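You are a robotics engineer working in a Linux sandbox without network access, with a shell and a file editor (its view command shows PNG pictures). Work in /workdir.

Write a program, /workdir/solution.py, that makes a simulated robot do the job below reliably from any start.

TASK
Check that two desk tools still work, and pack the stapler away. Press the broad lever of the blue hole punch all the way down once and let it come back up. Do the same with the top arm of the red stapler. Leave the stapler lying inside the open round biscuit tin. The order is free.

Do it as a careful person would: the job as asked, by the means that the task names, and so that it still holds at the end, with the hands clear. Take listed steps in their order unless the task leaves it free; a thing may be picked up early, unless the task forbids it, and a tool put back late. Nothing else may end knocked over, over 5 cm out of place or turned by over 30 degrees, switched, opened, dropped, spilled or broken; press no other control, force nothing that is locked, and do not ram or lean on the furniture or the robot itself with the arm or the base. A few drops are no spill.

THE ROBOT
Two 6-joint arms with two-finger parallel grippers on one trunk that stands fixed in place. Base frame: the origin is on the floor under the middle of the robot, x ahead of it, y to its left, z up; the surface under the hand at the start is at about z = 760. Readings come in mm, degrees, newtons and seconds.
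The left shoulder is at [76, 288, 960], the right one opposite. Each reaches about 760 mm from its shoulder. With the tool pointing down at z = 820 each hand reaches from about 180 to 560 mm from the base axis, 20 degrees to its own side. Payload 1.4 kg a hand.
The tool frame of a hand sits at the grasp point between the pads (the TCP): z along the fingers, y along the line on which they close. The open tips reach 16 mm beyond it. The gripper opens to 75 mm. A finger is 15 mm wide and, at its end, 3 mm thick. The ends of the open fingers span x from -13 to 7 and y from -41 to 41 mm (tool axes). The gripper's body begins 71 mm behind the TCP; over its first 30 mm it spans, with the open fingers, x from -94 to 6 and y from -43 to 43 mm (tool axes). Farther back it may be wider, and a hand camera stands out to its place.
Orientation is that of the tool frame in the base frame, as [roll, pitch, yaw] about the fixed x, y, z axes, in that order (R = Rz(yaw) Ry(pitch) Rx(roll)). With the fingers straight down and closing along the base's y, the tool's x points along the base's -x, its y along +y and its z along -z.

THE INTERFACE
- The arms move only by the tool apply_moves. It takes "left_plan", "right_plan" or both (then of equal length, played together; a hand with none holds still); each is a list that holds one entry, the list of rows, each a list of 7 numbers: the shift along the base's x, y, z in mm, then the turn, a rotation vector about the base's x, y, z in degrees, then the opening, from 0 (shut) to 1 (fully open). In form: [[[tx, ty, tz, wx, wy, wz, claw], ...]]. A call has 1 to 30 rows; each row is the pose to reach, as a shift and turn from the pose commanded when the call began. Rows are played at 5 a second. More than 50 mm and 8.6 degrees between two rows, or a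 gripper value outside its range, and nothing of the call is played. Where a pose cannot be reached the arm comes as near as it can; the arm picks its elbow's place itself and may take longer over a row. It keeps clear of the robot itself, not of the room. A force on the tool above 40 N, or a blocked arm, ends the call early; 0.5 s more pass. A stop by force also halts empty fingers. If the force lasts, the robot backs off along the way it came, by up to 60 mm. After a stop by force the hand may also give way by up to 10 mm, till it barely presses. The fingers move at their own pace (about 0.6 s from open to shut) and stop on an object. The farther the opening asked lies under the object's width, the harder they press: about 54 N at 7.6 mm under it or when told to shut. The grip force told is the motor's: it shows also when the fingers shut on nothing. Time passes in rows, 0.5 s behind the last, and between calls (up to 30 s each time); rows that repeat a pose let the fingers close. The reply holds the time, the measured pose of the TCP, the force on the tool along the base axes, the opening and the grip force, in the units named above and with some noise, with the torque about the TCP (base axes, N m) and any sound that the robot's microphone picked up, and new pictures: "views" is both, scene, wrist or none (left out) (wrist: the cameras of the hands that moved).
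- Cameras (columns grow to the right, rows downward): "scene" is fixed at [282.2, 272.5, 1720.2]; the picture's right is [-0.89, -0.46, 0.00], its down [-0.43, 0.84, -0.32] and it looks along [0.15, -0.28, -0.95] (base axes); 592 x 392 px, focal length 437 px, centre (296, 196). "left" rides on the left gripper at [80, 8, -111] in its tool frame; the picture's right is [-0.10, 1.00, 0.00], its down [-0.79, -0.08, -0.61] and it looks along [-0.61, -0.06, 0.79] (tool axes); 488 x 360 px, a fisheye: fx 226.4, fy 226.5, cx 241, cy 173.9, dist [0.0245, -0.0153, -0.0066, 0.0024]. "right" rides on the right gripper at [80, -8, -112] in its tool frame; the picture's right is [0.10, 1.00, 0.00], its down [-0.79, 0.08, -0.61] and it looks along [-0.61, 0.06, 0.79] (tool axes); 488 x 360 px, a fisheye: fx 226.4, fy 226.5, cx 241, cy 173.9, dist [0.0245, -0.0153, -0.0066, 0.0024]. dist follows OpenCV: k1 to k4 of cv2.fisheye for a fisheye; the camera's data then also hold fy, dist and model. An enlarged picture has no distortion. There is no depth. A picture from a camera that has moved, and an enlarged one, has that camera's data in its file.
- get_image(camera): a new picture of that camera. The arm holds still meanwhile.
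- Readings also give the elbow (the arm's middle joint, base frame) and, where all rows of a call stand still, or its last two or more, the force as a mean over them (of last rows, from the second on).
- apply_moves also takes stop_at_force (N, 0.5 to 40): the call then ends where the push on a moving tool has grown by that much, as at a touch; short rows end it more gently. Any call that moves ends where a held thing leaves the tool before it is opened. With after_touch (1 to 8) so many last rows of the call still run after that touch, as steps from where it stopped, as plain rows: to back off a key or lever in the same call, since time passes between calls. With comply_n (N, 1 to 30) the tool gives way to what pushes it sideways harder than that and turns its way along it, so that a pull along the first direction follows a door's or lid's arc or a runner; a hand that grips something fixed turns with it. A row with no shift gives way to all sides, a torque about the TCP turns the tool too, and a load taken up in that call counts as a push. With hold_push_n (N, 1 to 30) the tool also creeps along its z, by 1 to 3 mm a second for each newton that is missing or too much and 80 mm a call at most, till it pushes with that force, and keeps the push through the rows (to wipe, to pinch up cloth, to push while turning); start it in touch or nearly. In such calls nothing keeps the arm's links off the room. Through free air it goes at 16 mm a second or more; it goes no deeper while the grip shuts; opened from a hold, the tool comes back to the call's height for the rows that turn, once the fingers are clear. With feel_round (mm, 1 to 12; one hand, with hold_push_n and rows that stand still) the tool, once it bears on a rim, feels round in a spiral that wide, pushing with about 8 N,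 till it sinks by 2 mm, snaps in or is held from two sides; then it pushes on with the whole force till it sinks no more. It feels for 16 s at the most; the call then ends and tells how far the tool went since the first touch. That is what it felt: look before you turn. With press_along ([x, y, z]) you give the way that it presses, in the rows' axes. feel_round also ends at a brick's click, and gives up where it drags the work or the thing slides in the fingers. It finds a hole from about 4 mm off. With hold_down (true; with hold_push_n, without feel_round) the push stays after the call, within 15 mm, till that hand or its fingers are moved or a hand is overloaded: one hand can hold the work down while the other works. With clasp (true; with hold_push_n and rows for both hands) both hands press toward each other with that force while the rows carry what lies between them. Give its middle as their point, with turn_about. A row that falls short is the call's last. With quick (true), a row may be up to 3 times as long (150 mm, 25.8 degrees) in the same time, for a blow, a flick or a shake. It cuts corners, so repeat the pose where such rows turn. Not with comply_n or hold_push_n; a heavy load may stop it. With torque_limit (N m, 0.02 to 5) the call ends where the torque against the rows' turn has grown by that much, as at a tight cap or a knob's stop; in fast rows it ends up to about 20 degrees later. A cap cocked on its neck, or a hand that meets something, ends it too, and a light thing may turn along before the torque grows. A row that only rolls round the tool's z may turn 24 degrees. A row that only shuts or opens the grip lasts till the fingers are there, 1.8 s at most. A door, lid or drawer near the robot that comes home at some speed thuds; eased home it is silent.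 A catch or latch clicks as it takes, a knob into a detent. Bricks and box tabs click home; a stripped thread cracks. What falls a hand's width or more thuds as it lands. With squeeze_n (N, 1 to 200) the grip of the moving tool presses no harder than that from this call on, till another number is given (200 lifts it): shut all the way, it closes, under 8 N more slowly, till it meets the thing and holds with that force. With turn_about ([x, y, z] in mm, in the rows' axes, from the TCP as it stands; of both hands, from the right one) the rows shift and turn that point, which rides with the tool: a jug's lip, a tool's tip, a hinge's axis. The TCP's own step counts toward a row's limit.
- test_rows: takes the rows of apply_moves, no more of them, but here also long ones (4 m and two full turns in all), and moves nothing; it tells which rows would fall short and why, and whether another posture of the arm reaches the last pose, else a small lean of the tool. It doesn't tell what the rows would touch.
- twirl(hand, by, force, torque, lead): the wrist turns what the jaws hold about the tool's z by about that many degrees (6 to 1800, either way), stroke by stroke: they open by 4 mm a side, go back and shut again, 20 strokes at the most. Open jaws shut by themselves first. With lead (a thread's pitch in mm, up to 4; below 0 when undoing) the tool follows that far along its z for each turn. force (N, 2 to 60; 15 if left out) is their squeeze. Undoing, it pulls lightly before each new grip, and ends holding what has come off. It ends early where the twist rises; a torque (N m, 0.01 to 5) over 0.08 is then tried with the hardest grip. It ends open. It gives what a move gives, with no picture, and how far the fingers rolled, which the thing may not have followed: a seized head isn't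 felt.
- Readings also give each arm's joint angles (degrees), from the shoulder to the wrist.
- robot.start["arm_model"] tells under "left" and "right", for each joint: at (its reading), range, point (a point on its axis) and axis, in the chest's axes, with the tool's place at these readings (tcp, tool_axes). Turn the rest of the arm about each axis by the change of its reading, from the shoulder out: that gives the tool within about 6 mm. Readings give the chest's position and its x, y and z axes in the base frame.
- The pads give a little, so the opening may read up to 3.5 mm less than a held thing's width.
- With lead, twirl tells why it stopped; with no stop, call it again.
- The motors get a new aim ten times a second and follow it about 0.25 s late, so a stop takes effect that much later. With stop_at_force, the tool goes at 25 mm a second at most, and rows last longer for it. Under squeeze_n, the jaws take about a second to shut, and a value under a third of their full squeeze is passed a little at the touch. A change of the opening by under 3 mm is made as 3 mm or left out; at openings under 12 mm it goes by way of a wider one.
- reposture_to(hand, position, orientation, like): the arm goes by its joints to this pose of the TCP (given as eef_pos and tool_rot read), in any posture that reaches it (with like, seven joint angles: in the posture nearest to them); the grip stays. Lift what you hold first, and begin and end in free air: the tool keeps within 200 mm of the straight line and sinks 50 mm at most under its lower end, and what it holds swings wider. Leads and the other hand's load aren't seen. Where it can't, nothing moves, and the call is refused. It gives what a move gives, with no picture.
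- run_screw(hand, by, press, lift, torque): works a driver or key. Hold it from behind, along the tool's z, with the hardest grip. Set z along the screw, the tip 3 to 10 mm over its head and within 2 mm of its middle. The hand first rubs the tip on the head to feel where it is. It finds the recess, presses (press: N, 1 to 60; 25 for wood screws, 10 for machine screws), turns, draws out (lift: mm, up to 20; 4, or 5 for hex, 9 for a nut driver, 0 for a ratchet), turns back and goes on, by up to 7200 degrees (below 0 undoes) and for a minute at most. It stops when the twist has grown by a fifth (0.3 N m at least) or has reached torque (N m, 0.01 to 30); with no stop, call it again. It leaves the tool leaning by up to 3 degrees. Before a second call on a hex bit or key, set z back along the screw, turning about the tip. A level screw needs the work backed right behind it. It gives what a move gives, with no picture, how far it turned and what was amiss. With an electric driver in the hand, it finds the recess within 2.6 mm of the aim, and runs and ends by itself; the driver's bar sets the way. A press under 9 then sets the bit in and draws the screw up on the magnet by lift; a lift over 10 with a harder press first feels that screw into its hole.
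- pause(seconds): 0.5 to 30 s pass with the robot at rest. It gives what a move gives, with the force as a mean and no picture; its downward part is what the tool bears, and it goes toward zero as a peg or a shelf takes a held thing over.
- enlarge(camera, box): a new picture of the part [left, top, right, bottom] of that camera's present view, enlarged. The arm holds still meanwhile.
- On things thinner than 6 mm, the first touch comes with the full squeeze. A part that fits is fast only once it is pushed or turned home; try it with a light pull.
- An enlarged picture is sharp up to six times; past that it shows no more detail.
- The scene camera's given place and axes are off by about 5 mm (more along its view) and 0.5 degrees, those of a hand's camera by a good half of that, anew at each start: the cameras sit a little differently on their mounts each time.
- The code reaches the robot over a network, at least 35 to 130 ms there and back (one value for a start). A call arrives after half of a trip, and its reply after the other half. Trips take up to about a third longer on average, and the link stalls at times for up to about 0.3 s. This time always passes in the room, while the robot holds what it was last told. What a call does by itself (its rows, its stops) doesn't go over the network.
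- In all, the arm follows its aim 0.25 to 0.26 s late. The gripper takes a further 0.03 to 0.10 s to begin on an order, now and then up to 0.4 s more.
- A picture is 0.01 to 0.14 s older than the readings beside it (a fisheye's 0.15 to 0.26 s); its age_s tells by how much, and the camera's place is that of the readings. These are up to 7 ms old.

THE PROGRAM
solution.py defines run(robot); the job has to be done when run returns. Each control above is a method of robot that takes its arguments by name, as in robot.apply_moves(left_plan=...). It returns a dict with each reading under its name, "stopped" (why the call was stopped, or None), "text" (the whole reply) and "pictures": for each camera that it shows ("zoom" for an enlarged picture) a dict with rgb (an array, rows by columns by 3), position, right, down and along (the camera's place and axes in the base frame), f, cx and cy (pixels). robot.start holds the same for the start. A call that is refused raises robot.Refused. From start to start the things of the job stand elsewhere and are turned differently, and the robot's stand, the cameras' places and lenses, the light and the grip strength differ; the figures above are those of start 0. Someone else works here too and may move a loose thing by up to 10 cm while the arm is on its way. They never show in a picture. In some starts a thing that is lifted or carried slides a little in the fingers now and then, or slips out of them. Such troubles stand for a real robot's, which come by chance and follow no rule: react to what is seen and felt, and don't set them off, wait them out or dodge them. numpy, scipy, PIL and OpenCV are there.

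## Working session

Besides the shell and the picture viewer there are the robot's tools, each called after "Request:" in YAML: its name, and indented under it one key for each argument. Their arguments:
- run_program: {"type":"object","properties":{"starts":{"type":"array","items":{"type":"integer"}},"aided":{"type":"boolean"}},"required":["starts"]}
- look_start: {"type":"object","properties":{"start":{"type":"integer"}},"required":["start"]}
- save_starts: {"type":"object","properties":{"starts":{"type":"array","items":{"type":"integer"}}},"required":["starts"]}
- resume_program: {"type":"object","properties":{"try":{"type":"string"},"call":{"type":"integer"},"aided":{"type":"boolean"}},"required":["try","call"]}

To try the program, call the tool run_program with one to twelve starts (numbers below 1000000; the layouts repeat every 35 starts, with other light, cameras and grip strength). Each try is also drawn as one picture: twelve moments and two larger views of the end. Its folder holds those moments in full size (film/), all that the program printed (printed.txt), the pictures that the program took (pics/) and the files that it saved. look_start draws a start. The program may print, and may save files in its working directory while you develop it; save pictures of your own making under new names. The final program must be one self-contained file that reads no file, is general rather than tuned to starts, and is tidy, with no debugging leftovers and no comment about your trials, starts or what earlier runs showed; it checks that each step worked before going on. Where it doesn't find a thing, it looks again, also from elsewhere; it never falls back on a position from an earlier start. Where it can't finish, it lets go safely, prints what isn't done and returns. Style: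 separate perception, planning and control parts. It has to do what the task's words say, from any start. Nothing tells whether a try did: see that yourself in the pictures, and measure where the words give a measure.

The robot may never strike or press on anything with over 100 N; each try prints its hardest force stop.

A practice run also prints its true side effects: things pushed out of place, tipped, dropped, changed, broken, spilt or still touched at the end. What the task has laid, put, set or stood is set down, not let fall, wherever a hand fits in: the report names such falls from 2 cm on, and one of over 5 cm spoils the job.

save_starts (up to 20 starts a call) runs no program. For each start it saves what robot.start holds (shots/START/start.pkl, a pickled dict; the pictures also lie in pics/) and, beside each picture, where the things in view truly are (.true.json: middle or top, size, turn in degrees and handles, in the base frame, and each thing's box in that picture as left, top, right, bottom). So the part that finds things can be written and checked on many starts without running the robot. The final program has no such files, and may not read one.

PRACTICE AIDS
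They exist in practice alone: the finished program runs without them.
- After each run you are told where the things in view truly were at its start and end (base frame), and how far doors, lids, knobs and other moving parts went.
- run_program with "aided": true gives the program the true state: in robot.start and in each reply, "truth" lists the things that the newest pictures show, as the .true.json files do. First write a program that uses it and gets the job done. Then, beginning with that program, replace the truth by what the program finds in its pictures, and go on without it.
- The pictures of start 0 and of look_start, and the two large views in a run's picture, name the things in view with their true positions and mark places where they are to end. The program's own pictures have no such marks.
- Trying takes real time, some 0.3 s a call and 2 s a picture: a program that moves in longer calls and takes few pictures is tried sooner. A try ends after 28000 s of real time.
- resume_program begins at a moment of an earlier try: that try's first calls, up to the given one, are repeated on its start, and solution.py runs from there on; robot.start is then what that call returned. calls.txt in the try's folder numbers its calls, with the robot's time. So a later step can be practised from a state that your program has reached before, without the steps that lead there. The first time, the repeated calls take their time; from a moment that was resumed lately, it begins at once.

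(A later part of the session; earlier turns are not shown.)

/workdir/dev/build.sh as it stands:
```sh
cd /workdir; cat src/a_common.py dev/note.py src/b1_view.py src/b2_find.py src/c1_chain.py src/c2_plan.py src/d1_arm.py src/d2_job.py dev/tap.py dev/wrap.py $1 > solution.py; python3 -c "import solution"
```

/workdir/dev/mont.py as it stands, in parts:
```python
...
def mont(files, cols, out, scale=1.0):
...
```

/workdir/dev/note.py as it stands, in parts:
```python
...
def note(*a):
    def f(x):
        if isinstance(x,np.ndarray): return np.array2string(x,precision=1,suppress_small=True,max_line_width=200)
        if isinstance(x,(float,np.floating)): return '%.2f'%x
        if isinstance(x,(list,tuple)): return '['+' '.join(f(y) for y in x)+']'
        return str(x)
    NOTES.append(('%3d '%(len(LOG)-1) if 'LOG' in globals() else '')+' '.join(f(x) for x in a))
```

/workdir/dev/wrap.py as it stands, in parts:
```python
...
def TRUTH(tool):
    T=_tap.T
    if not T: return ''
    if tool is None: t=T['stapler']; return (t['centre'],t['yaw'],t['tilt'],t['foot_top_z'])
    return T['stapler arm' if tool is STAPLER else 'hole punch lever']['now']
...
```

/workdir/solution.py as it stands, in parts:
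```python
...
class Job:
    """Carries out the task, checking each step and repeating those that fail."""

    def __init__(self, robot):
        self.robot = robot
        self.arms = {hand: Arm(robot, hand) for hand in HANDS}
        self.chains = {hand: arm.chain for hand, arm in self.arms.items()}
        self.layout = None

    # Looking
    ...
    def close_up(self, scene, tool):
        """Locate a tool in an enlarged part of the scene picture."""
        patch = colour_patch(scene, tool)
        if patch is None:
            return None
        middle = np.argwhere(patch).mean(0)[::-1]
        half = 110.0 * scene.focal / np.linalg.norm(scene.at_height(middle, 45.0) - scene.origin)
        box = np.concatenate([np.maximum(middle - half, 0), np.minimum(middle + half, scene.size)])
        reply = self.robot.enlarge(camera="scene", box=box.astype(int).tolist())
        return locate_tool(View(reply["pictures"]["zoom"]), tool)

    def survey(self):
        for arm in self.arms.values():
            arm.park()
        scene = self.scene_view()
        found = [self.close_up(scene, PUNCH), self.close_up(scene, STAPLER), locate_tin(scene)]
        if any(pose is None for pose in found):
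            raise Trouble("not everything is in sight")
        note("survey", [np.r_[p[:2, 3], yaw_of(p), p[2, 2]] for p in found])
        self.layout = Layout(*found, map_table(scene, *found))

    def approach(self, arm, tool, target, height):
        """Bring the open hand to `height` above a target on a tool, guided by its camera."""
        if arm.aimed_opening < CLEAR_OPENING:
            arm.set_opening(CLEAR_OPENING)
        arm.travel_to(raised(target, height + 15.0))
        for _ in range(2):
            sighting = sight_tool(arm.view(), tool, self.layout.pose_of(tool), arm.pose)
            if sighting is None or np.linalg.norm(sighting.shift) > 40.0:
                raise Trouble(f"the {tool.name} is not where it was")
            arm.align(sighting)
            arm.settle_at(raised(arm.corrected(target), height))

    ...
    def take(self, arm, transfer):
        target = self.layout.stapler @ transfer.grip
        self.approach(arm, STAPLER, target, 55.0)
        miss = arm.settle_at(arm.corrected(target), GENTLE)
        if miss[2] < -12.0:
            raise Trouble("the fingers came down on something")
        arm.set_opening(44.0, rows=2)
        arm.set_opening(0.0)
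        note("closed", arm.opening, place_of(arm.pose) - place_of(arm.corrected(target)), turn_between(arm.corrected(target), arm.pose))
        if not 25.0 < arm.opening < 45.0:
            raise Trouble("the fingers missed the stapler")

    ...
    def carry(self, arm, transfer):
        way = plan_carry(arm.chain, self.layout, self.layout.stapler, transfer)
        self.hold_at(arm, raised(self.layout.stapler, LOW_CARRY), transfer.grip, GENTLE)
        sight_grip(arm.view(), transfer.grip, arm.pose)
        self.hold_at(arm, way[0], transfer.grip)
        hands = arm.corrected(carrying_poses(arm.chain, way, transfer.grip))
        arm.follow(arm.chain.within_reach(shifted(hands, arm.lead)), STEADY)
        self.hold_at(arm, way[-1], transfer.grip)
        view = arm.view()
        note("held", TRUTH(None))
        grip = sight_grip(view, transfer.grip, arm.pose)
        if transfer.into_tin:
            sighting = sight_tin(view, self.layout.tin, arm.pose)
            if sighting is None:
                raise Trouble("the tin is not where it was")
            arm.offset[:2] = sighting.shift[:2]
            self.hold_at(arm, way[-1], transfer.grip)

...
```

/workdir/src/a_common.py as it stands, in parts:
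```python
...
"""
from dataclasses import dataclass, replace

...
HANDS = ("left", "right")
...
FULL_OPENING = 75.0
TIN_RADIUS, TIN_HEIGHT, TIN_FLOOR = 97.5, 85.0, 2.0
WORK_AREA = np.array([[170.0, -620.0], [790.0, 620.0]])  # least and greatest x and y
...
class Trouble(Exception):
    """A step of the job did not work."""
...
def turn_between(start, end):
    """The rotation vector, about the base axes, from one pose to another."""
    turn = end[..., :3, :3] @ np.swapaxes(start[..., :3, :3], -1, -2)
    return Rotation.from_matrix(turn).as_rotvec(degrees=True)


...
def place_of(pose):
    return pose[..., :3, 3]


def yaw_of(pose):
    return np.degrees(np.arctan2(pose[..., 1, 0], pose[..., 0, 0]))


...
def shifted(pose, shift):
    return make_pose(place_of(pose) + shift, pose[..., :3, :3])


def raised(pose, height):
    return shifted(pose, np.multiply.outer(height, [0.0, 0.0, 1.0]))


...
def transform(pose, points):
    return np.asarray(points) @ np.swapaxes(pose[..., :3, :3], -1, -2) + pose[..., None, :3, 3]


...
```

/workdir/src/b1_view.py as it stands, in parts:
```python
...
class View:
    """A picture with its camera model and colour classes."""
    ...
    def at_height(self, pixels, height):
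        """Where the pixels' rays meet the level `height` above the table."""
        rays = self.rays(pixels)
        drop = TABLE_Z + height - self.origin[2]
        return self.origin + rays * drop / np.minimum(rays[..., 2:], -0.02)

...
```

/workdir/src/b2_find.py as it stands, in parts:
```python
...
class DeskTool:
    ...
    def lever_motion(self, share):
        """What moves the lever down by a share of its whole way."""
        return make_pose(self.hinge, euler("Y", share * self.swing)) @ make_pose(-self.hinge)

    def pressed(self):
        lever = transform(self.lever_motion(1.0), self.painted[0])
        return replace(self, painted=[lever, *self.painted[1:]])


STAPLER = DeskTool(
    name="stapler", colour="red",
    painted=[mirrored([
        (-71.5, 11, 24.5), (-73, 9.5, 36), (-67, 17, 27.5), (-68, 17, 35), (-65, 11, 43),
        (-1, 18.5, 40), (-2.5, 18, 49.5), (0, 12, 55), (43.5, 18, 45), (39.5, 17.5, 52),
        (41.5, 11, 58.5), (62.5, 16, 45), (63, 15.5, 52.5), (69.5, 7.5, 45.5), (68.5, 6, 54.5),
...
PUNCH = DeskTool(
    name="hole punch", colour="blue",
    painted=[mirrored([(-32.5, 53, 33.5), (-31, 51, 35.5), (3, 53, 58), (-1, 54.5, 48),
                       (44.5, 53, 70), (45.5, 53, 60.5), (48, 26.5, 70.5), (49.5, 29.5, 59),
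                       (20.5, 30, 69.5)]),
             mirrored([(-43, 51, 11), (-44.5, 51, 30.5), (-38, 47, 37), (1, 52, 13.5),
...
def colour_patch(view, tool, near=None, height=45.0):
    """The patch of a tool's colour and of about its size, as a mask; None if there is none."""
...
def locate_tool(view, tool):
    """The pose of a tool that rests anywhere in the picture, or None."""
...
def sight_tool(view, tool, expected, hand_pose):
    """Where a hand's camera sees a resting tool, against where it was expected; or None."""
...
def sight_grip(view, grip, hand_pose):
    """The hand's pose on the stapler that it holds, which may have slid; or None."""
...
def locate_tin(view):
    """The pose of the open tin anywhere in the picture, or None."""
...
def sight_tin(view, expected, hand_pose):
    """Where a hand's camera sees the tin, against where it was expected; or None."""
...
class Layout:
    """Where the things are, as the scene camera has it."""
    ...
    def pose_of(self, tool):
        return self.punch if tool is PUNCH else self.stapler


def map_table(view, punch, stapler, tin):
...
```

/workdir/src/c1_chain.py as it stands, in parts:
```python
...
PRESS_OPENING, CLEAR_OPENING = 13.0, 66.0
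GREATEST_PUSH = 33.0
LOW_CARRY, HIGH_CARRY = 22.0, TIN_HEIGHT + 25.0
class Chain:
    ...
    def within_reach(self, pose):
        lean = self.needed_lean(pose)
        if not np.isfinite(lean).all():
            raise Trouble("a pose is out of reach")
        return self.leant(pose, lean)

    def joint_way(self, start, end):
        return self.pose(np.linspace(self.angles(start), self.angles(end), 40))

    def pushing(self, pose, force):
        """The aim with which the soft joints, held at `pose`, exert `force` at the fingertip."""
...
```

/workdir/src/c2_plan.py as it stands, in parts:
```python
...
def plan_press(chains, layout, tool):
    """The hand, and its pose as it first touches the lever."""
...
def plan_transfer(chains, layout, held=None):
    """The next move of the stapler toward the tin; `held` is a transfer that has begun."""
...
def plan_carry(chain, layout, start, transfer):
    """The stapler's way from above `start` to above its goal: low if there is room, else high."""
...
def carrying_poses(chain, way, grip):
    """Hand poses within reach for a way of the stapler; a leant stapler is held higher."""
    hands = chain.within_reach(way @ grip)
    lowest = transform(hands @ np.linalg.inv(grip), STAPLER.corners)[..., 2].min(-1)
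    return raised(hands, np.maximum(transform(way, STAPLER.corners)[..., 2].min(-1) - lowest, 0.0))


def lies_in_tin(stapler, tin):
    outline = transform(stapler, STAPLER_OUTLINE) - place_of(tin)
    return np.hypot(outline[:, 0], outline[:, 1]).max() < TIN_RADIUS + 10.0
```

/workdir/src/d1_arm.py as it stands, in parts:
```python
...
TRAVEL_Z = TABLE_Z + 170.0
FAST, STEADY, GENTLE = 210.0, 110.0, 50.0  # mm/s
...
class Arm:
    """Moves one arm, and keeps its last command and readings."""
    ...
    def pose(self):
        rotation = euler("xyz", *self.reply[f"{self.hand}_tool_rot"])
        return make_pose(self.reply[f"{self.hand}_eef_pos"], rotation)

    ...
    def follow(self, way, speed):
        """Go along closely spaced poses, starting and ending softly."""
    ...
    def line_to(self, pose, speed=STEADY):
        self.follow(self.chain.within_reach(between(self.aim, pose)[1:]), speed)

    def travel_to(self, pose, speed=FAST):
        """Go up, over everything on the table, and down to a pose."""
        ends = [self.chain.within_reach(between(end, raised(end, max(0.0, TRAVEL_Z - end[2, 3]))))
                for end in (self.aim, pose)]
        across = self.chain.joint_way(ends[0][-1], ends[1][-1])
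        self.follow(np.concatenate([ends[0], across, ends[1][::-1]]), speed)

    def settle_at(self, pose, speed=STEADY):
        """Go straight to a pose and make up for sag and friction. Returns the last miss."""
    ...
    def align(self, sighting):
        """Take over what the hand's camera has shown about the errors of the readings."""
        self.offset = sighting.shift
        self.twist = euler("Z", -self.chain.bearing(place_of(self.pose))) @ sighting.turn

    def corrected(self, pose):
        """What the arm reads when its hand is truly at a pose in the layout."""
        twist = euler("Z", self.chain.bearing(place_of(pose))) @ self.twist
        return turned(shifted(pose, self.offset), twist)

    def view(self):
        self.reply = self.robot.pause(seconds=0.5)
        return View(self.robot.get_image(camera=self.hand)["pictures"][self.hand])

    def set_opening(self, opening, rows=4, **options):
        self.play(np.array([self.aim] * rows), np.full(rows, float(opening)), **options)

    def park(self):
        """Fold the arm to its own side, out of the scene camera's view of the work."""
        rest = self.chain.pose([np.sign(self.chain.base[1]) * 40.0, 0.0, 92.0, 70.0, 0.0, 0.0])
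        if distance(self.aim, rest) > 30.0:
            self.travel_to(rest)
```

```bash
cd /workdir && python3 - <<'E'
s=open('src/a_common.py').read()
s=s.replace("97.5, 85.0, 2.0","97.5, 85.0, 4.0")
open('src/a_common.py','w').write(s)

s=open('src/d1_arm.py').read()
s=s.replace('''    def park(self):
''','''    def withdraw(self):
        """Rise until the hand hangs free, and take the command from the readings again."""
        for _ in range(6):
            if self.pose[2, 3] < TRAVEL_Z - 40.0:
                with suppress(Trouble):
                    self.line_to(raised(self.aim, 50.0))
        self.aim, self.lead = self.pose, np.zeros(3)

    def park(self):
''')
open('src/d1_arm.py','w').write(s)
s=open('src/a_common.py').read()
s=s.replace("from dataclasses import","from contextlib import suppress\nfrom dataclasses import")
open('src/a_common.py','w').write(s)
E
cat > src/d2_job.py <<'E'
def push_lever(arm, tool, pose, touch):
    """Push harder step by step until the lever is at its stop, then let it up.

    Returns whether it was heard or felt to go its whole way.
    """
    arc = transform(pose @ tool.lever_motion(np.linspace(0.0, 1.0, 9)), [tool.press_point])[:, 0]
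    arc -= arc[0]
    stroke = -arc[-1, 2]

    def push(force, depth):
        shift = [np.interp(depth, -arc[:, 2], arc[:, 0]), np.interp(depth, -arc[:, 2], arc[:, 1]), -depth]
        held = arm.chain.within_reach(shifted(touch, shift + arm.lead))
        arm.follow(arm.chain.joint_way(arm.aim, arm.chain.pushing(held, [0.0, 0.0, -force])), GENTLE)
        return touch[2, 3] - arm.pose[2, 3]

    depth, heard, felt = push(2.0, 0.0), False, False
    for force in np.linspace(6.0, GREATEST_PUSH, 7):
        depth = push(force, min(depth, stroke + 10.0))
        note("  push", force, depth, np.array(arm.reply[arm.hand + "_force"]), (place_of(arm.pose) - place_of(touch))[:2], turn_between(touch, arm.pose), TRUTH(tool))
        if heard or depth > stroke + 22.0:
            break
        heard = depth > 0.7 * stroke and "thud" in arm.reply["text"]
        felt = depth > 0.9 * stroke and arm.upward_force > GREATEST_PUSH - 7.0
    push(3.0, 0.0)
    return heard or felt


class Job:
    """Carries out the task, checking each step and repeating those that fail."""

    def __init__(self, robot):
        self.robot = robot
        self.arms = {hand: Arm(robot, hand) for hand in HANDS}
        self.chains = {hand: arm.chain for hand, arm in self.arms.items()}
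        self.layout = None
        self.pressed = set()

    # Looking

    def scene_view(self):
        return View(self.robot.get_image(camera="scene")["pictures"]["scene"])

    def close_up(self, scene, tool):
        """Locate a tool in an enlarged part of the scene picture."""
        patch = colour_patch(scene, tool)
        if patch is None:
            return None
        middle = np.argwhere(patch).mean(0)[::-1]
        half = 110.0 * scene.focal / np.linalg.norm(scene.at_height(middle, 45.0) - scene.origin)
        box = np.concatenate([np.maximum(middle - half, 0), np.minimum(middle + half, scene.size)])
        reply = self.robot.enlarge(camera="scene", box=box.astype(int).tolist())
        return locate_tool(View(reply["pictures"]["zoom"]), tool)

    def survey(self):
        for arm in self.arms.values():
            arm.park()
        scene = self.scene_view()
        found = [self.close_up(scene, PUNCH), self.close_up(scene, STAPLER), locate_tin(scene)]
        if any(pose is None for pose in found):
            raise Trouble("not everything is in sight")
        note("survey", [np.r_[p[:2, 3], yaw_of(p), p[2, 2]] for p in found])
        self.layout = Layout(*found, map_table(scene, *found))

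    def sight(self, arm, tool):
        """Find a tool with the hand's camera, and correct the arm's readings by it."""
        sighting = sight_tool(arm.view(), tool, self.layout.pose_of(tool), arm.pose)
        if sighting is None or np.linalg.norm(sighting.shift) > 35.0 or abs(sighting.turn[2]) > 9.0:
            raise Trouble(f"the {tool.name} is not where it was")
        return sighting

    def approach(self, arm, tool, target, height):
        """Bring the open hand to `height` above a target on a tool, guided by its camera."""
        if arm.aimed_opening != CLEAR_OPENING:
            arm.set_opening(CLEAR_OPENING)
        arm.travel_to(raised(target, height + 15.0))
        for _ in range(2):
            arm.align(self.sight(arm, tool))
            arm.settle_at(raised(arm.corrected(target), height))

    def confirm(self, arm, tool):
        """A last look before touching: the tool has to be where the hand was aligned to it."""
        sighting = self.sight(arm, tool)
        note("confirm", sighting.shift - arm.offset)
        if np.linalg.norm((sighting.shift - arm.offset)[:2]) > 10.0:
            raise Trouble(f"the {tool.name} has moved")

    # Pressing

    def press(self, tool):
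        if tool in self.pressed:
            return
        self.survey()
        hand, touch = plan_press(self.chains, self.layout, tool)
        arm = self.arms[hand]
        self.approach(arm, tool, touch, 25.0)
        touch = arm.corrected(touch)
        arm.set_opening(PRESS_OPENING)
        arm.settle_at(raised(touch, 10.0), GENTLE)
        self.confirm(arm, tool)
        if not push_lever(arm, tool, self.layout.pose_of(tool), touch):
            raise Trouble(f"the {tool.name} did not go all the way down")
        self.pressed.add(tool)
        arm.line_to(raised(touch, 45.0))
        arm.set_opening(CLEAR_OPENING)
        view = arm.view()
        sight_tool(view, tool, self.layout.pose_of(tool), arm.pose)
        sight_tool(view, tool.pressed(), self.layout.pose_of(tool), arm.pose)

    # Packing

    def take(self, arm, transfer):
        target = self.layout.stapler @ transfer.grip
        self.approach(arm, STAPLER, target, 55.0)
        miss = arm.settle_at(arm.corrected(target), GENTLE)
        if miss[2] < -12.0:
            raise Trouble("the fingers came down on something")
        self.confirm(arm, STAPLER)
        arm.set_opening(44.0, rows=2)
        arm.set_opening(0.0)
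        note("closed", arm.opening, place_of(arm.pose) - place_of(arm.corrected(target)), turn_between(arm.corrected(target), arm.pose))
        if not 25.0 < arm.opening < 45.0:
            raise Trouble("the fingers missed the stapler")

    def hold_at(self, arm, pose, grip, speed=STEADY):
        return arm.settle_at(arm.corrected(carrying_poses(arm.chain, pose, grip)), speed)

    def carry(self, arm, transfer):
        way = plan_carry(arm.chain, self.layout, self.layout.stapler, transfer)
        self.hold_at(arm, raised(self.layout.stapler, LOW_CARRY), transfer.grip, GENTLE)
        sight_grip(arm.view(), transfer.grip, arm.pose)
        note("held", TRUTH(None))
        self.hold_at(arm, way[0], transfer.grip)
        hands = arm.corrected(carrying_poses(arm.chain, way, transfer.grip))
        arm.follow(arm.chain.within_reach(shifted(hands, arm.lead)), STEADY)
        self.hold_at(arm, way[-1], transfer.grip)
        view = arm.view()
        note("held", TRUTH(None))
        grip = sight_grip(view, transfer.grip, arm.pose)
        if transfer.into_tin:
            for height in (HIGH_CARRY, 90.0, 60.0):
                sighting = sight_tin(view, self.layout.tin, arm.pose)
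                if sighting is None:
                    raise Trouble("the tin is not where it was")
                arm.offset[:2] = sighting.shift[:2]
                self.hold_at(arm, raised(transfer.goal, height), transfer.grip)
                view = arm.view()
            sight_tin(view, self.layout.tin, arm.pose)

    def set_down(self, arm, transfer):
        rest = arm.corrected(transfer.goal @ transfer.grip)
        arm.settle_at(raised(rest, 14.0), 70.0)
        free_lag = arm.pose[2, 3] - arm.aim[2, 3]
        for depth in np.arange(6.0, 40.0, 6.0):
            before = arm.pose[2, 3]
            arm.line_to(shifted(raised(rest, -depth), arm.lead), GENTLE)
            lag = arm.pose[2, 3] - arm.aim[2, 3] - free_lag
            note("  lower", depth, lag, arm.pose[2, 3] - rest[2, 3], arm.upward_force, TRUTH(None))
            if lag > 12.0 and before - arm.pose[2, 3] < 2.5:
                break
        arm.set_opening(44.0, rows=3)
        arm.set_opening(58.0, rows=2)
        arm.line_to(shifted(raised(rest, 70.0), arm.lead), 70.0)

    def pack(self):
        for _ in range(4):
            self.survey()
            if lies_in_tin(self.layout.stapler, self.layout.tin):
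                return
            transfer = plan_transfer(self.chains, self.layout)
            arm = self.arms[transfer.hand]
            self.take(arm, transfer)
            try:
                self.carry(arm, transfer)
            except Trouble as trouble:
                note("TROUBLE in carry", trouble, arm.opening, arm.reply["text"][-300:])
                arm.view()
                if arm.opening > 20.0:
                    self.hold_at(arm, raised(self.layout.stapler, HIGH_CARRY), transfer.grip)
                    self.set_down(arm, replace(transfer, goal=self.layout.stapler))
                raise
            self.set_down(arm, transfer)
        raise Trouble("the stapler is still not in the tin")

    def attempt(self, step, *arguments):
        """Try a step a few times, clearing the hands after each failure. Returns whether it worked."""
        for _ in range(4):
            try:
                step(*arguments)
                return True
            except (Trouble, self.robot.Refused) as trouble:
                print(f"Setback: {trouble}")
                note("SETBACK", trouble)
                for arm in self.arms.values():
                    with suppress(Trouble):
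                        arm.set_opening(CLEAR_OPENING)
                    arm.withdraw()
        return False


def run(robot):
    job = Job(robot)
    job.attempt(job.press, PUNCH)
    job.attempt(job.press, STAPLER)
    job.attempt(job.pack)
E
sh dev/build.sh
```

```text
(no output)
```

Request:
run_program:
  starts: [0,2,3,4,5,6,7,8]
  aided: true

```text
start 0: the program ran to its end; ended at 263 s after 192 calls; force stops 0; side effects: none; picture: runs/007_start0/film.png
truly, at the start (base frame, mm): hole punch lever middle [530.0, 0.0, 818.0], turned to -0.0 degrees (shut 0.0, open 16.0); stapler arm middle [505.0, -152.0, 801.0], turned to -0.0 degrees (shut 0.0, open 9.0); stapler middle [506.0, -151.0, 776.0], turned -153.0 degrees; biscuit tin middle [499.0, 232.0, 802.0], turned 10.0 degrees; hole punch middle [540.0, 0.0, 779.0], turned -90.0 degrees; grey board middle [745.0, -155.0, 761.0], turned -4.0 degrees; ruler middle [730.0, -560.0, 761.0], turned -88.0 degrees
truly, at the end (base frame, mm): hole punch lever middle [530.0, 0.0, 818.0], turned to -0.0 degrees (shut 0.0, open 16.0); stapler arm middle [457.0, -138.0, 801.0], turned to -0.0 degrees (shut 0.0, open 9.0); stapler middle [456.0, -137.0, 776.0], turned -71.0 degrees; biscuit tin middle [499.0, 232.0, 802.0], turned 10.0 degrees; hole punch middle [540.0, 0.0, 779.0], turned -90.0 degrees; grey board middle [745.0, -155.0, 761.0], turned -4.0 degrees; eraser middle [730.0, 10.0, 766.0], turned -65.0 degrees; pencil middle [785.0, 25.0, 764.0], turned -96.0 degrees
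truly, parts that move: hole punch lever turns from 0 (shut) to 16 (open) degrees: -0 at the start, -0 to 16 on the way, -0 at the end; stapler arm turns from 0 (shut) to 9 (open) degrees: -0 at the start, -0 to 9 on the way, -0 at the end
Setback: the stapler is not where it was
Setback: the stapler is not where it was
Setback: the stapler is not where it was
Setback: the stapler is not where it was

start 2: the program ran to its end; ended at 219 s after 166 calls; force stops 0; side effects: none; picture: runs/007_start2/film.png
truly, at the start (base frame, mm): hole punch lever middle [430.0, 0.0, 818.0], turned to -0.0 degrees (shut 0.0, open 16.0); stapler arm middle [444.0, -128.0, 801.0], turned to -0.0 degrees (shut 0.0, open 9.0); stapler middle [443.0, -128.0, 776.0], turned -8.0 degrees; biscuit tin middle [405.0, 223.0, 802.0], turned -63.0 degrees; grey board middle [645.0, -155.0, 761.0], turned -4.0 degrees; hole punch middle [440.0, 0.0, 779.0], turned -90.0 degrees; ruler middle [630.0, -560.0, 761.0], turned -88.0 degrees; iron weight middle [778.0, -288.0, 799.0], turned -90.0 degrees; eraser middle [630.0, 10.0, 766.0], turned -65.0 degrees
truly, at the end (base frame, mm): hole punch lever middle [430.0, 0.0, 818.0], turned to -0.0 degrees (shut 0.0, open 16.0); stapler arm middle [425.0, 190.0, 805.0], turned to -0.0 degrees (shut 0.0, open 9.0); stapler middle [424.0, 190.0, 780.0], turned -9.0 degrees; biscuit tin middle [416.0, 217.0, 802.0], turned -62.0 degrees; lid middle [420.0, 480.0, 777.0], turned -90.0 degrees; ruler middle [630.0, -560.0, 761.0], turned -88.0 degrees; sponge middle [665.0, 530.0, 775.0]; glue pot middle [655.0, 385.0, 783.0], turned -90.0 degrees; cotton rag middle [646.0, 674.0, 770.0], its own corners [[684.0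, 718.0, 761.0], [737.0, 655.0, 761.0], [581.0, 593.0, 761.0], [607.0, 701.0, 765.0]], 64% lying open
truly, parts that move: hole punch lever turns from 0 (shut) to 16 (open) degrees: -0 at the start, -0 to 16 on the way, -0 at the end; stapler arm turns from 0 (shut) to 9 (open) degrees: -0 at the start, -0 to -0 on the way, -0 at the end
Setback: the stapler is not where it was
Setback: the stapler is not where it was
Setback: the stapler is not where it was
Setback: the stapler is not where it was

start 3: the program ran to its end; ended at 196 s after 159 calls; force stops 0; side effects: none; picture: runs/007_start3/film.png
truly, at the start (base frame, mm): hole punch lever middle [480.0, -50.0, 818.0], turned to -0.0 degrees (shut 0.0, open 16.0); stapler arm middle [408.0, -239.0, 801.0], turned to -0.0 degrees (shut 0.0, open 9.0); stapler middle [407.0, -238.0, 776.0], turned -63.0 degrees; biscuit tin middle [448.0, 159.0, 802.0], turned -124.0 degrees; lid middle [470.0, 430.0, 777.0], turned -90.0 degrees; hole punch middle [490.0, -50.0, 779.0], turned -90.0 degrees; glue pot middle [705.0, 335.0, 783.0], turned -90.0 degrees; grey board middle [695.0, -205.0, 761.0], turned -4.0 degrees; bone folder middle [704.0, 152.0, 763.0], turned -78.0 degrees; sponge middle [715.0, 480.0, 775.0]; eraser middle [680.0, -40.0, 766.0], turned -65.0 degrees; ruler middle [680.0, -610.0, 761.0], turned -88.0 degrees; foil sheet middle [824.0, 315.0, 761.0], its own corners [[776.0, 390.0, 761.0], [773.0, 241.0, 760.0], [873.0, 239.0, 760.0], [875.0, 389.0, 761.0]], 100% lying open; iron weight middle [828.0, -338.0, 799.0], turned -90.0 degrees
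truly, at the end (base frame, mm): hole punch lever middle [480.0, -50.0, 818.0], turned to -0.0 degrees (shut 0.0, open 16.0); stapler arm middle [434.0, -306.0, 801.0], turned to -0.0 degrees (shut 0.0, open 9.0); stapler middle [433.0, -305.0, 776.0], turned -63.0 degrees; biscuit tin middle [448.0, 159.0, 802.0], turned -124.0 degrees; lid middle [470.0, 430.0, 777.0], turned -90.0 degrees; hole punch middle [490.0, -50.0, 779.0], turned -90.0 degrees; grey board middle [695.0, -205.0, 761.0], turned -4.0 degrees; eraser middle [680.0, -40.0, 766.0], turned -65.0 degrees; iron weight middle [828.0, -338.0, 799.0], turned -90.0 degrees; ruler middle [680.0, -610.0, 761.0], turned -88.0 degrees; pencil middle [735.0, -25.0, 764.0], turned -96.0 degrees
truly, parts that move: hole punch lever turns from 0 (shut) to 16 (open) degrees: -0 at the start, -0 to 16 on the way, -0 at the end; stapler arm turns from 0 (shut) to 9 (open) degrees: -0 at the start, -0 to 9 on the way, -0 at the end
Setback: the stapler is not where it was
Setback: the stapler is not where it was
Setback: the stapler is not where it was
Setback: the stapler is not where it was
Setback: the stapler is not where it was

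start 4: the program ran to its end; ended at 189 s after 144 calls; force stops 0; side effects: none; picture: runs/007_start4/film.png
truly, at the start (base frame, mm): hole punch lever middle [430.0, 0.0, 818.0], turned to -0.0 degrees (shut 0.0, open 16.0); stapler arm middle [384.0, -142.0, 801.0], turned to -0.0 degrees (shut 0.0, open 9.0); stapler middle [385.0, -141.0, 776.0], turned -150.0 degrees; biscuit tin middle [475.0, 198.0, 802.0], turned 175.0 degrees; lid middle [420.0, 480.0, 777.0], turned -90.0 degrees; glue pot middle [655.0, 385.0, 783.0], turned -90.0 degrees; bone folder middle [654.0, 202.0, 763.0], turned -78.0 degrees; grey board middle [645.0, -155.0, 761.0], turned -4.0 degrees; hole punch middle [440.0, 0.0, 779.0], turned -90.0 degrees; sponge middle [665.0, 530.0, 775.0]; ruler middle [630.0, -560.0, 761.0], turned -88.0 degrees; eraser middle [630.0, 10.0, 766.0], turned -65.0 degrees; iron weight middle [778.0, -288.0, 799.0], turned -90.0 degrees; foil sheet middle [774.0, 365.0, 761.0], its own corners [[726.0, 440.0, 761.0], [723.0, 291.0, 760.0], [823.0, 289.0, 760.0], [825.0, 439.0, 761.0]], 100% lying open; pencil middle [685.0, 25.0, 764.0], turned -96.0 degrees
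truly, at the end (base frame, mm): hole punch lever middle [430.0, 0.0, 818.0], turned to -0.0 degrees (shut 0.0, open 16.0); stapler arm middle [472.0, 196.0, 805.0], turned to -0.0 degrees (shut 0.0, open 9.0); stapler middle [474.0, 195.0, 780.0], turned 170.0 degrees; biscuit tin middle [475.0, 198.0, 802.0], turned 175.0 degrees; lid middle [420.0, 480.0, 777.0], turned -90.0 degrees; ruler middle [630.0, -560.0, 761.0], turned -88.0 degrees; sponge middle [665.0, 530.0, 775.0]; glue pot middle [655.0, 385.0, 783.0], turned -90.0 degrees; cotton rag middle [646.0, 674.0, 770.0], its own corners [[684.0, 718.0, 761.0], [737.0, 655.0, 761.0], [581.0, 593.0, 761.0], [607.0, 701.0, 765.0]], 64% lying open
truly, parts that move: hole punch lever turns from 0 (shut) to 16 (open) degrees: -0 at the start, -0 to 16 on the way, -0 at the end; stapler arm turns from 0 (shut) to 9 (open) degrees: -0 at the start, -0 to 9 on the way, -0 at the end; front board turns from 90 (shut) to 0 (open) degrees: 0 at the start, 0 to 0 on the way, 0 at the end

start 5: the program ran to its end; ended at 256 s after 182 calls; force stops 0; side effects: none; picture: runs/007_start5/film.png
truly, at the start (base frame, mm): hole punch lever middle [480.0, -50.0, 818.0], turned to -0.0 degrees (shut 0.0, open 16.0); stapler arm middle [528.0, -253.0, 801.0], turned to -0.0 degrees (shut 0.0, open 9.0); stapler middle [527.0, -252.0, 776.0], turned -30.0 degrees; biscuit tin middle [472.0, 172.0, 802.0], turned 81.0 degrees; lid middle [470.0, 430.0, 777.0], turned -90.0 degrees; hole punch middle [490.0, -50.0, 779.0], turned -90.0 degrees; glue pot middle [705.0, 335.0, 783.0], turned -90.0 degrees; grey board middle [695.0, -205.0, 761.0], turned -4.0 degrees; bone folder middle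 [704.0, 152.0, 763.0], turned -78.0 degrees; sponge middle [715.0, 480.0, 775.0]; eraser middle [680.0, -40.0, 766.0], turned -65.0 degrees; ruler middle [680.0, -610.0, 761.0], turned -88.0 degrees; iron weight middle [828.0, -338.0, 799.0], turned -90.0 degrees; foil sheet middle [824.0, 315.0, 761.0], its own corners [[776.0, 390.0, 761.0], [773.0, 241.0, 760.0], [873.0, 239.0, 760.0], [875.0, 389.0, 761.0]], 100% lying open
truly, at the end (base frame, mm): hole punch lever middle [480.0, -50.0, 818.0], turned to -0.0 degrees (shut 0.0, open 16.0); stapler arm middle [390.0, -174.0, 801.0], turned to -0.0 degrees (shut 0.0, open 9.0); stapler middle [390.0, -176.0, 776.0], turned 90.0 degrees; biscuit tin middle [472.0, 172.0, 802.0], turned 81.0 degrees; hole punch middle [490.0, -50.0, 779.0], turned -90.0 degrees; grey board middle [695.0, -205.0, 761.0], turned -4.0 degrees; eraser middle [680.0, -40.0, 766.0], turned -65.0 degrees; pencil middle [735.0, -25.0, 764.0], turned -96.0 degrees
truly, parts that move: hole punch lever turns from 0 (shut) to 16 (open) degrees: -0 at the start, -0 to 16 on the way, -0 at the end; stapler arm turns from 0 (shut) to 9 (open) degrees: -0 at the start, -0 to 9 on the way, -0 at the end; third signature turns from 0 (shut) to 175 (open) degrees: -0 at the start, -0 to -0 on the way, -0 at the end; fifth signature turns from 0 (shut) to 175 (open) degrees: -0 at the start, -0 to -0 on the way, -0 at the end; fourth signature turns from 0 (shut) to 175 (open) degrees: -0 at the start, -0 to -0 on the way, -0 at the end
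Setback: the stapler is not where it was
Setback: the stapler is not where it was
Setback: the stapler is not where it was
Setback: the stapler is not where it was

start 6: the program ran to its end; ended at 198 s after 148 calls; force stops 0; side effects: none; picture: runs/007_start6/film.png
truly, at the start (base frame, mm): hole punch lever middle [530.0, -100.0, 818.0], turned to -0.0 degrees (shut 0.0, open 16.0); stapler arm middle [445.0, -271.0, 801.0], turned to -0.0 degrees (shut 0.0, open 9.0); stapler middle [446.0, -270.0, 776.0], turned -112.0 degrees; biscuit tin middle [488.0, 132.0, 802.0], turned -69.0 degrees; lid middle [520.0, 380.0, 777.0], turned -90.0 degrees; hole punch middle [540.0, -100.0, 779.0], turned -90.0 degrees; grey board middle [745.0, -255.0, 761.0], turned -4.0 degrees; glue pot middle [755.0, 285.0, 783.0], turned -90.0 degrees; sponge middle [765.0, 430.0, 775.0]; eraser middle [730.0, -90.0, 766.0], turned -65.0 degrees; bone folder middle [754.0, 102.0, 763.0], turned -78.0 degrees
truly, at the end (base frame, mm): hole punch lever middle [530.0, -100.0, 818.0], turned to -0.0 degrees (shut 0.0, open 16.0); stapler arm middle [445.0, -271.0, 801.0], turned to -0.0 degrees (shut 0.0, open 9.0); stapler middle [446.0, -270.0, 776.0], turned -112.0 degrees; biscuit tin middle [488.0, 132.0, 802.0], turned -69.0 degrees; hole punch middle [540.0, -100.0, 779.0], turned -90.0 degrees; lid middle [520.0, 380.0, 777.0], turned -90.0 degrees; grey board middle [745.0, -255.0, 761.0], turned -4.0 degrees; eraser middle [730.0, -90.0, 766.0], turned -65.0 degrees; pencil middle [785.0, -75.0, 764.0], turned -96.0 degrees
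truly, parts that move: hole punch lever turns from 0 (shut) to 16 (open) degrees: -0 at the start, -0 to 16 on the way, -0 at the end; stapler arm turns from 0 (shut) to 9 (open) degrees: -0 at the start, -0 to 9 on the way, -0 at the end
Setback: the stapler is not where it was
Setback: the stapler is not where it was
Setback: the stapler is not where it was
Setback: the stapler is not where it was

start 7: the program ran to its end; ended at 261 s after 192 calls; force stops 0; side effects: none; picture: runs/007_start7/film.png
truly, at the start (base frame, mm): hole punch lever middle [480.0, 0.0, 818.0], turned to -0.0 degrees (shut 0.0, open 16.0); stapler arm middle [546.0, -188.0, 801.0], turned to -0.0 degrees (shut 0.0, open 9.0); stapler middle [545.0, -189.0, 776.0], turned 32.0 degrees; biscuit tin middle [438.0, 200.0, 802.0], turned -9.0 degrees; lid middle [470.0, 480.0, 777.0], turned -90.0 degrees; hole punch middle [490.0, 0.0, 779.0], turned -90.0 degrees; glue pot middle [705.0, 385.0, 783.0], turned -90.0 degrees; bone folder middle [704.0, 202.0, 763.0], turned -78.0 degrees; grey board middle [695.0, -155.0, 761.0], turned -4.0 degrees; ruler middle [680.0, -560.0, 761.0], turned -88.0 degrees; sponge middle [715.0, 530.0, 775.0]; eraser middle [680.0, 10.0, 766.0], turned -65.0 degrees; iron weight middle [828.0, -288.0, 799.0], turned -90.0 degrees; foil sheet middle [824.0, 365.0, 761.0], its own corners [[776.0, 440.0, 761.0], [773.0, 291.0, 760.0], [873.0, 289.0, 760.0], [875.0, 439.0, 761.0]], 100% lying open; pencil middle [735.0, 25.0, 764.0], turned -96.0 degrees
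truly, at the end (base frame, mm): hole punch lever middle [480.0, 0.0, 818.0], turned to -0.0 degrees (shut 0.0, open 16.0); stapler arm middle [395.0, -163.0, 801.0], turned to -0.0 degrees (shut 0.0, open 9.0); stapler middle [395.0, -164.0, 776.0], turned 89.0 degrees; biscuit tin middle [438.0, 200.0, 802.0], turned -9.0 degrees; hole punch middle [490.0, 0.0, 779.0], turned -90.0 degrees; grey board middle [695.0, -155.0, 761.0], turned -4.0 degrees; eraser middle [680.0, 10.0, 766.0], turned -65.0 degrees; pencil middle [735.0, 25.0, 764.0], turned -96.0 degrees; ruler middle [680.0, -560.0, 761.0], turned -88.0 degrees
truly, parts that move: hole punch lever turns from 0 (shut) to 16 (open) degrees: -0 at the start, -0 to 16 on the way, -0 at the end; stapler arm turns from 0 (shut) to 9 (open) degrees: -0 at the start, -0 to -0 on the way, -0 at the end; fifth signature turns from 0 (shut) to 175 (open) degrees: -0 at the start, -0 to -0 on the way, -0 at the end; third signature turns from 0 (shut) to 175 (open) degrees: -0 at the start, -0 to -0 on the way, -0 at the end; fourth signature turns from 0 (shut) to 175 (open) degrees: -0 at the start, -0 to -0 on the way, -0 at the end; second signature turns from 0 (shut) to 175 (open) degrees: -0 at the start, -0 to -0 on the way, -0 at the end
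Setback: the stapler is not where it was
Setback: the stapler is not where it was
Setback: the stapler is not where it was
Setback: the stapler is not where it was
Setback: the stapler is not where it was
Setback: the stapler is not where it was
Setback: the stapler is not where it was
Setback: the stapler is not where it was

start 8: the program ran to its end; ended at 257 s after 192 calls; force stops 0; side effects: none; picture: runs/007_start8/film.png
truly, at the start (base frame, mm): hole punch lever middle [480.0, -50.0, 818.0], turned to -0.0 degrees (shut 0.0, open 16.0); stapler arm middle [418.0, -270.0, 801.0], turned to -0.0 degrees (shut 0.0, open 9.0); stapler middle [417.0, -271.0, 776.0], turned 50.0 degrees; biscuit tin middle [454.0, 191.0, 802.0], turned 163.0 degrees; lid middle [470.0, 430.0, 777.0], turned -90.0 degrees; hole punch middle [490.0, -50.0, 779.0], turned -90.0 degrees
truly, at the end (base frame, mm): hole punch lever middle [480.0, -50.0, 818.0], turned to -0.0 degrees (shut 0.0, open 16.0); stapler arm middle [418.0, -270.0, 801.0], turned to -0.0 degrees (shut 0.0, open 9.0); stapler middle [417.0, -271.0, 776.0], turned 50.0 degrees; biscuit tin middle [454.0, 191.0, 802.0], turned 163.0 degrees; lid middle [470.0, 430.0, 777.0], turned -90.0 degrees; hole punch middle [490.0, -50.0, 779.0], turned -90.0 degrees; grey board middle [695.0, -205.0, 761.0], turned -4.0 degrees; eraser middle [680.0, -40.0, 766.0], turned -65.0 degrees; pencil middle [735.0, -25.0, 764.0], turned -96.0 degrees; iron weight middle [828.0, -338.0, 799.0], turned -90.0 degrees
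truly, parts that move: hole punch lever turns from 0 (shut) to 16 (open) degrees: -0 at the start, -0 to 16 on the way, -0 at the end; stapler arm turns from 0 (shut) to 9 (open) degrees: -0 at the start, -0 to -0 on the way, -0 at the end
Setback: the stapler is not where it was
Setback: the stapler is not where it was
Setback: the stapler is not where it was
Setback: the stapler is not where it was
Setback: the stapler is not where it was
Setback: the stapler is not where it was
Setback: the stapler is not where it was
Setback: the stapler is not where it was
```

```bash
cd /workdir && for s in 0 2 3 4 5 6 7 8; do echo == $s; grep -B1 -E "SETBACK|confirm|TROUBLE" runs/007_start$s/notes.txt | grep -v "^--" | cut -c1-110 | paste - - | head -6; done
cat > dev/pic.py <<'E'
import sys,pickle,numpy as np
sys.path.insert(0,'/workdir/dev'); from mont import mont
# usage: pic.py cols scale run:idx ...
ims=[]; C={}
for a in sys.argv[3:]:
    r,i=a.split(':'); r=r.replace('/','_start')
    if r not in C: C[r]=pickle.load(open(f'/workdir/runs/{r}/log.pkl','rb'))
    for j in i.split(','):
        ims.append(np.ascontiguousarray(list(C[r][int(j)]['o']['pictures'].values())[0]['rgb'][...,::-1]))
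mont(ims,int(sys.argv[1]),'/workdir/dev/m1.png',float(sys.argv[2]))
E
```

```text
== 0
 18 sight hole punch [ 6.7 12.1  4.9] [ 1.7  1.  -2.5] 0.96	 18 confirm [-0.3 -0.1 -0. ]
 50 sight stapler [ 3.7 12.   3.3] [ 2.3 -2.  -0.8] 0.74	 50 confirm [-2.8 -3.3 -0.2]
 76 sight stapler [ 6.4 15.7 -0.4] [ 1.2 -0.8 -0.7] 0.54	 76 confirm [ 0.8  0.3 -1.1]
114   miss [0.9 0.4 2.7] [ -0.7   2.8 -10.2]	116 SETBACK the stapler is not where it was
138   miss [ 0.  -0.2 -5.6] [ -0.7   4.1 -14. ]	140 SETBACK the stapler is not where it was
163   miss [ 0.8 -0.3 -3.7] [ -0.8   2.4 -14. ]	165 SETBACK the stapler is not where it was
== 2
 17 sight hole punch [-0.3 -5.9  5.3] [-3.8  1.  -1.6] 0.94	 17 confirm [-0.7 -0.7 -0.4]
 45 sight stapler [-2.2  6.6  3.7] [ 0.4 -1.4 -1.3] 1.96	 45 SETBACK the stapler is not where it was
 66 sight stapler [-2.2  5.9  3.6] [ 0.6 -1.7 -1.5] 1.88	 66 SETBACK the stapler is not where it was
 87 sight stapler [-2.2  5.8  3.3] [ 0.7 -1.7 -1.7] 1.88	 87 SETBACK the stapler is not where it was
108 sight stapler [-2.   6.1  3.2] [ 0.8 -1.6 -1.2] 1.87	108 SETBACK the stapler is not where it was
128 sight stapler [-0.4 -8.4  5.2] [-3.5  1.8 -3.2] 1.23	128 confirm [-1.7 -0.7 -0.7]
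== 3
 18 sight hole punch [-4.7 -6.8  6.4] [-1.1  3.7  0.5] 0.87	 18 confirm [ 0.1  0.7 -0.1]
 40 sight stapler [ 26.5 -59.5   2.9] [-1.2  3.9 -0.3] 0.95	 40 SETBACK the stapler is not where it was
 62 sight stapler [-1.4  8.6  3.6] [-0.3  4.4  0.1] 1.55	 62 confirm [-0.1 -1.  -0.8]
 89   miss [ 0.  -0.   0.1] [ -3.7  -3.5 -10. ]	 91 SETBACK the stapler is not where it was
110   miss [-0.1 -1.4  0.8] [ -4.2   0.9 -11.8]	112 SETBACK the stapler is not where it was
131   miss [ 0.4 -0.5  1.8] [ -4.5   0.1 -10.9]	133 SETBACK the stapler is not where it was
== 4
 18 sight hole punch [  2.9 -11.1   1.1] [-0.1  4.   2.2] 1.23	 18 confirm [-0.2  0.1  0.7]
 46 sight stapler [  0.3 -10.8  -1.7] [-0.4 -0.  -4.7] 0.29	 46 confirm [-1.  -0.3  0.3]
 71 sight stapler [ 6.1 -5.8 -5.9] [-2.   4.5 -3.8] 0.56	 71 confirm [ 0.2  2.1 -1.7]
108 sight stapler [ 3.3 -9.9  0.1] [1.9 3.4 1.7] 0.50	108 confirm [ 0.2 -0.   0.3]
== 5
 18 sight hole punch [2.3 9.9 1.7] [ 0.3 -1.5  1.8] 0.73	 18 confirm [-0.1  0.3 -0.1]
 44 sight stapler [ 6.5 -0.9 -1.1] [-1.8 -0.7  1.6] 1.43	 44 confirm [ 0.3 -0.9 -0.5]
 70 sight stapler [ 5.6  0.1 -1. ] [-1.7 -0.1  2.2] 0.89	 70 confirm [-0.2  0.1 -0.6]
109   miss [-0.4 -0.1  0.9] [ 0.1  2.1 -6.8]	111 SETBACK the stapler is not where it was
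131   miss [-0.3  0.9 -2.4] [ -0.3   2.2 -14. ]	133 SETBACK the stapler is not where it was
153   miss [-0.5  1.  -3.4] [  0.7   1.1 -14. ]	155 SETBACK the stapler is not where it was
== 6
 22 sight hole punch [ 6.9 18.2  4.2] [ 1.4 -0.5  0.1] 1.01	 22 confirm [-5.2 -2.3 -0. ]
 50 sight stapler [ 2.2 19.6 -0.7] [-0.2  0.1  0.2] 0.23	 50 confirm [-1.2 -1.9  0.5]
 76   miss [-0.7 -0.2 -1.2] [-2. -0. -4.]	 78 SETBACK the stapler is not where it was
 97   miss [0.8 0.1 0.7] [ -4.1   0.6 -12.4]	 99 SETBACK the stapler is not where it was
118   miss [-0.1  0.1  1. ] [ -3.7   1.  -11.7]	120 SETBACK the stapler is not where it was
141   miss [-0.7 -0.1 -0.5] [ -3.1  -0.5 -10.5]	143 SETBACK the stapler is not where it was
== 7
 20 sight hole punch [ -0.8 -29.3   8.7] [-2.1 -2.4  1.4] 1.26	 20 confirm [0.2 0.2 0.1]
 48 sight stapler [ -4.9 -11.9  -0. ] [ 0.8  0.6 -2.7] 1.73	 48 SETBACK the stapler is not where it was
 69 sight stapler [ -4.7 -11.6  -0.1] [ 0.6  0.5 -2.9] 1.88	 69 SETBACK the stapler is not where it was
 89 sight stapler [ -4.8 -11.5  -0. ] [ 0.4  0.5 -2.8] 1.90	 89 SETBACK the stapler is not where it was
110 sight stapler [ -4.7 -11.5  -0.4] [ 0.7  0.5 -2.8] 1.75	110 SETBACK the stapler is not where it was
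129 sight stapler [ -5.2 -12.3   0.9] [ 0.8  1.8 -2.3] 1.25	129 confirm [ 0.1  0.4 -1.1]
== 8
 18 sight hole punch [4.4 7.5 1.8] [ 2.5  0.4 -4.9] 0.87	 18 confirm [-0.2  0.5 -0.1]
 48 sight stapler [ 1.6  7.5 -1.8] [ 0.3 -0.7 -4.9] 1.72	 48 SETBACK the stapler is not where it was
 68 sight stapler [ 1.2  7.5 -1.2] [ 0.1 -0.8 -5.2] 1.65	 68 SETBACK the stapler is not where it was
 88 sight stapler [ 1.5  7.7 -1.7] [ 0.4 -0.8 -5.4] 1.67	 88 SETBACK the stapler is not where it was
108 sight stapler [ 1.5  7.9 -1.9] [ 0.3 -0.7 -5. ] 1.74	108 SETBACK the stapler is not where it was
125   miss [-0.8 -1.2 -0.7] [-2.8  0.8 -9.1]	127 SETBACK the stapler is not where it was
```

```bash
cd /workdir && python3 dev/pic.py 4 0.75 007/0:18,50,76,116 007/2:45,128 007/3:91 007/4:18 007/5:111 007/6:22,78 007/7:20
```

```text
(no output)
```

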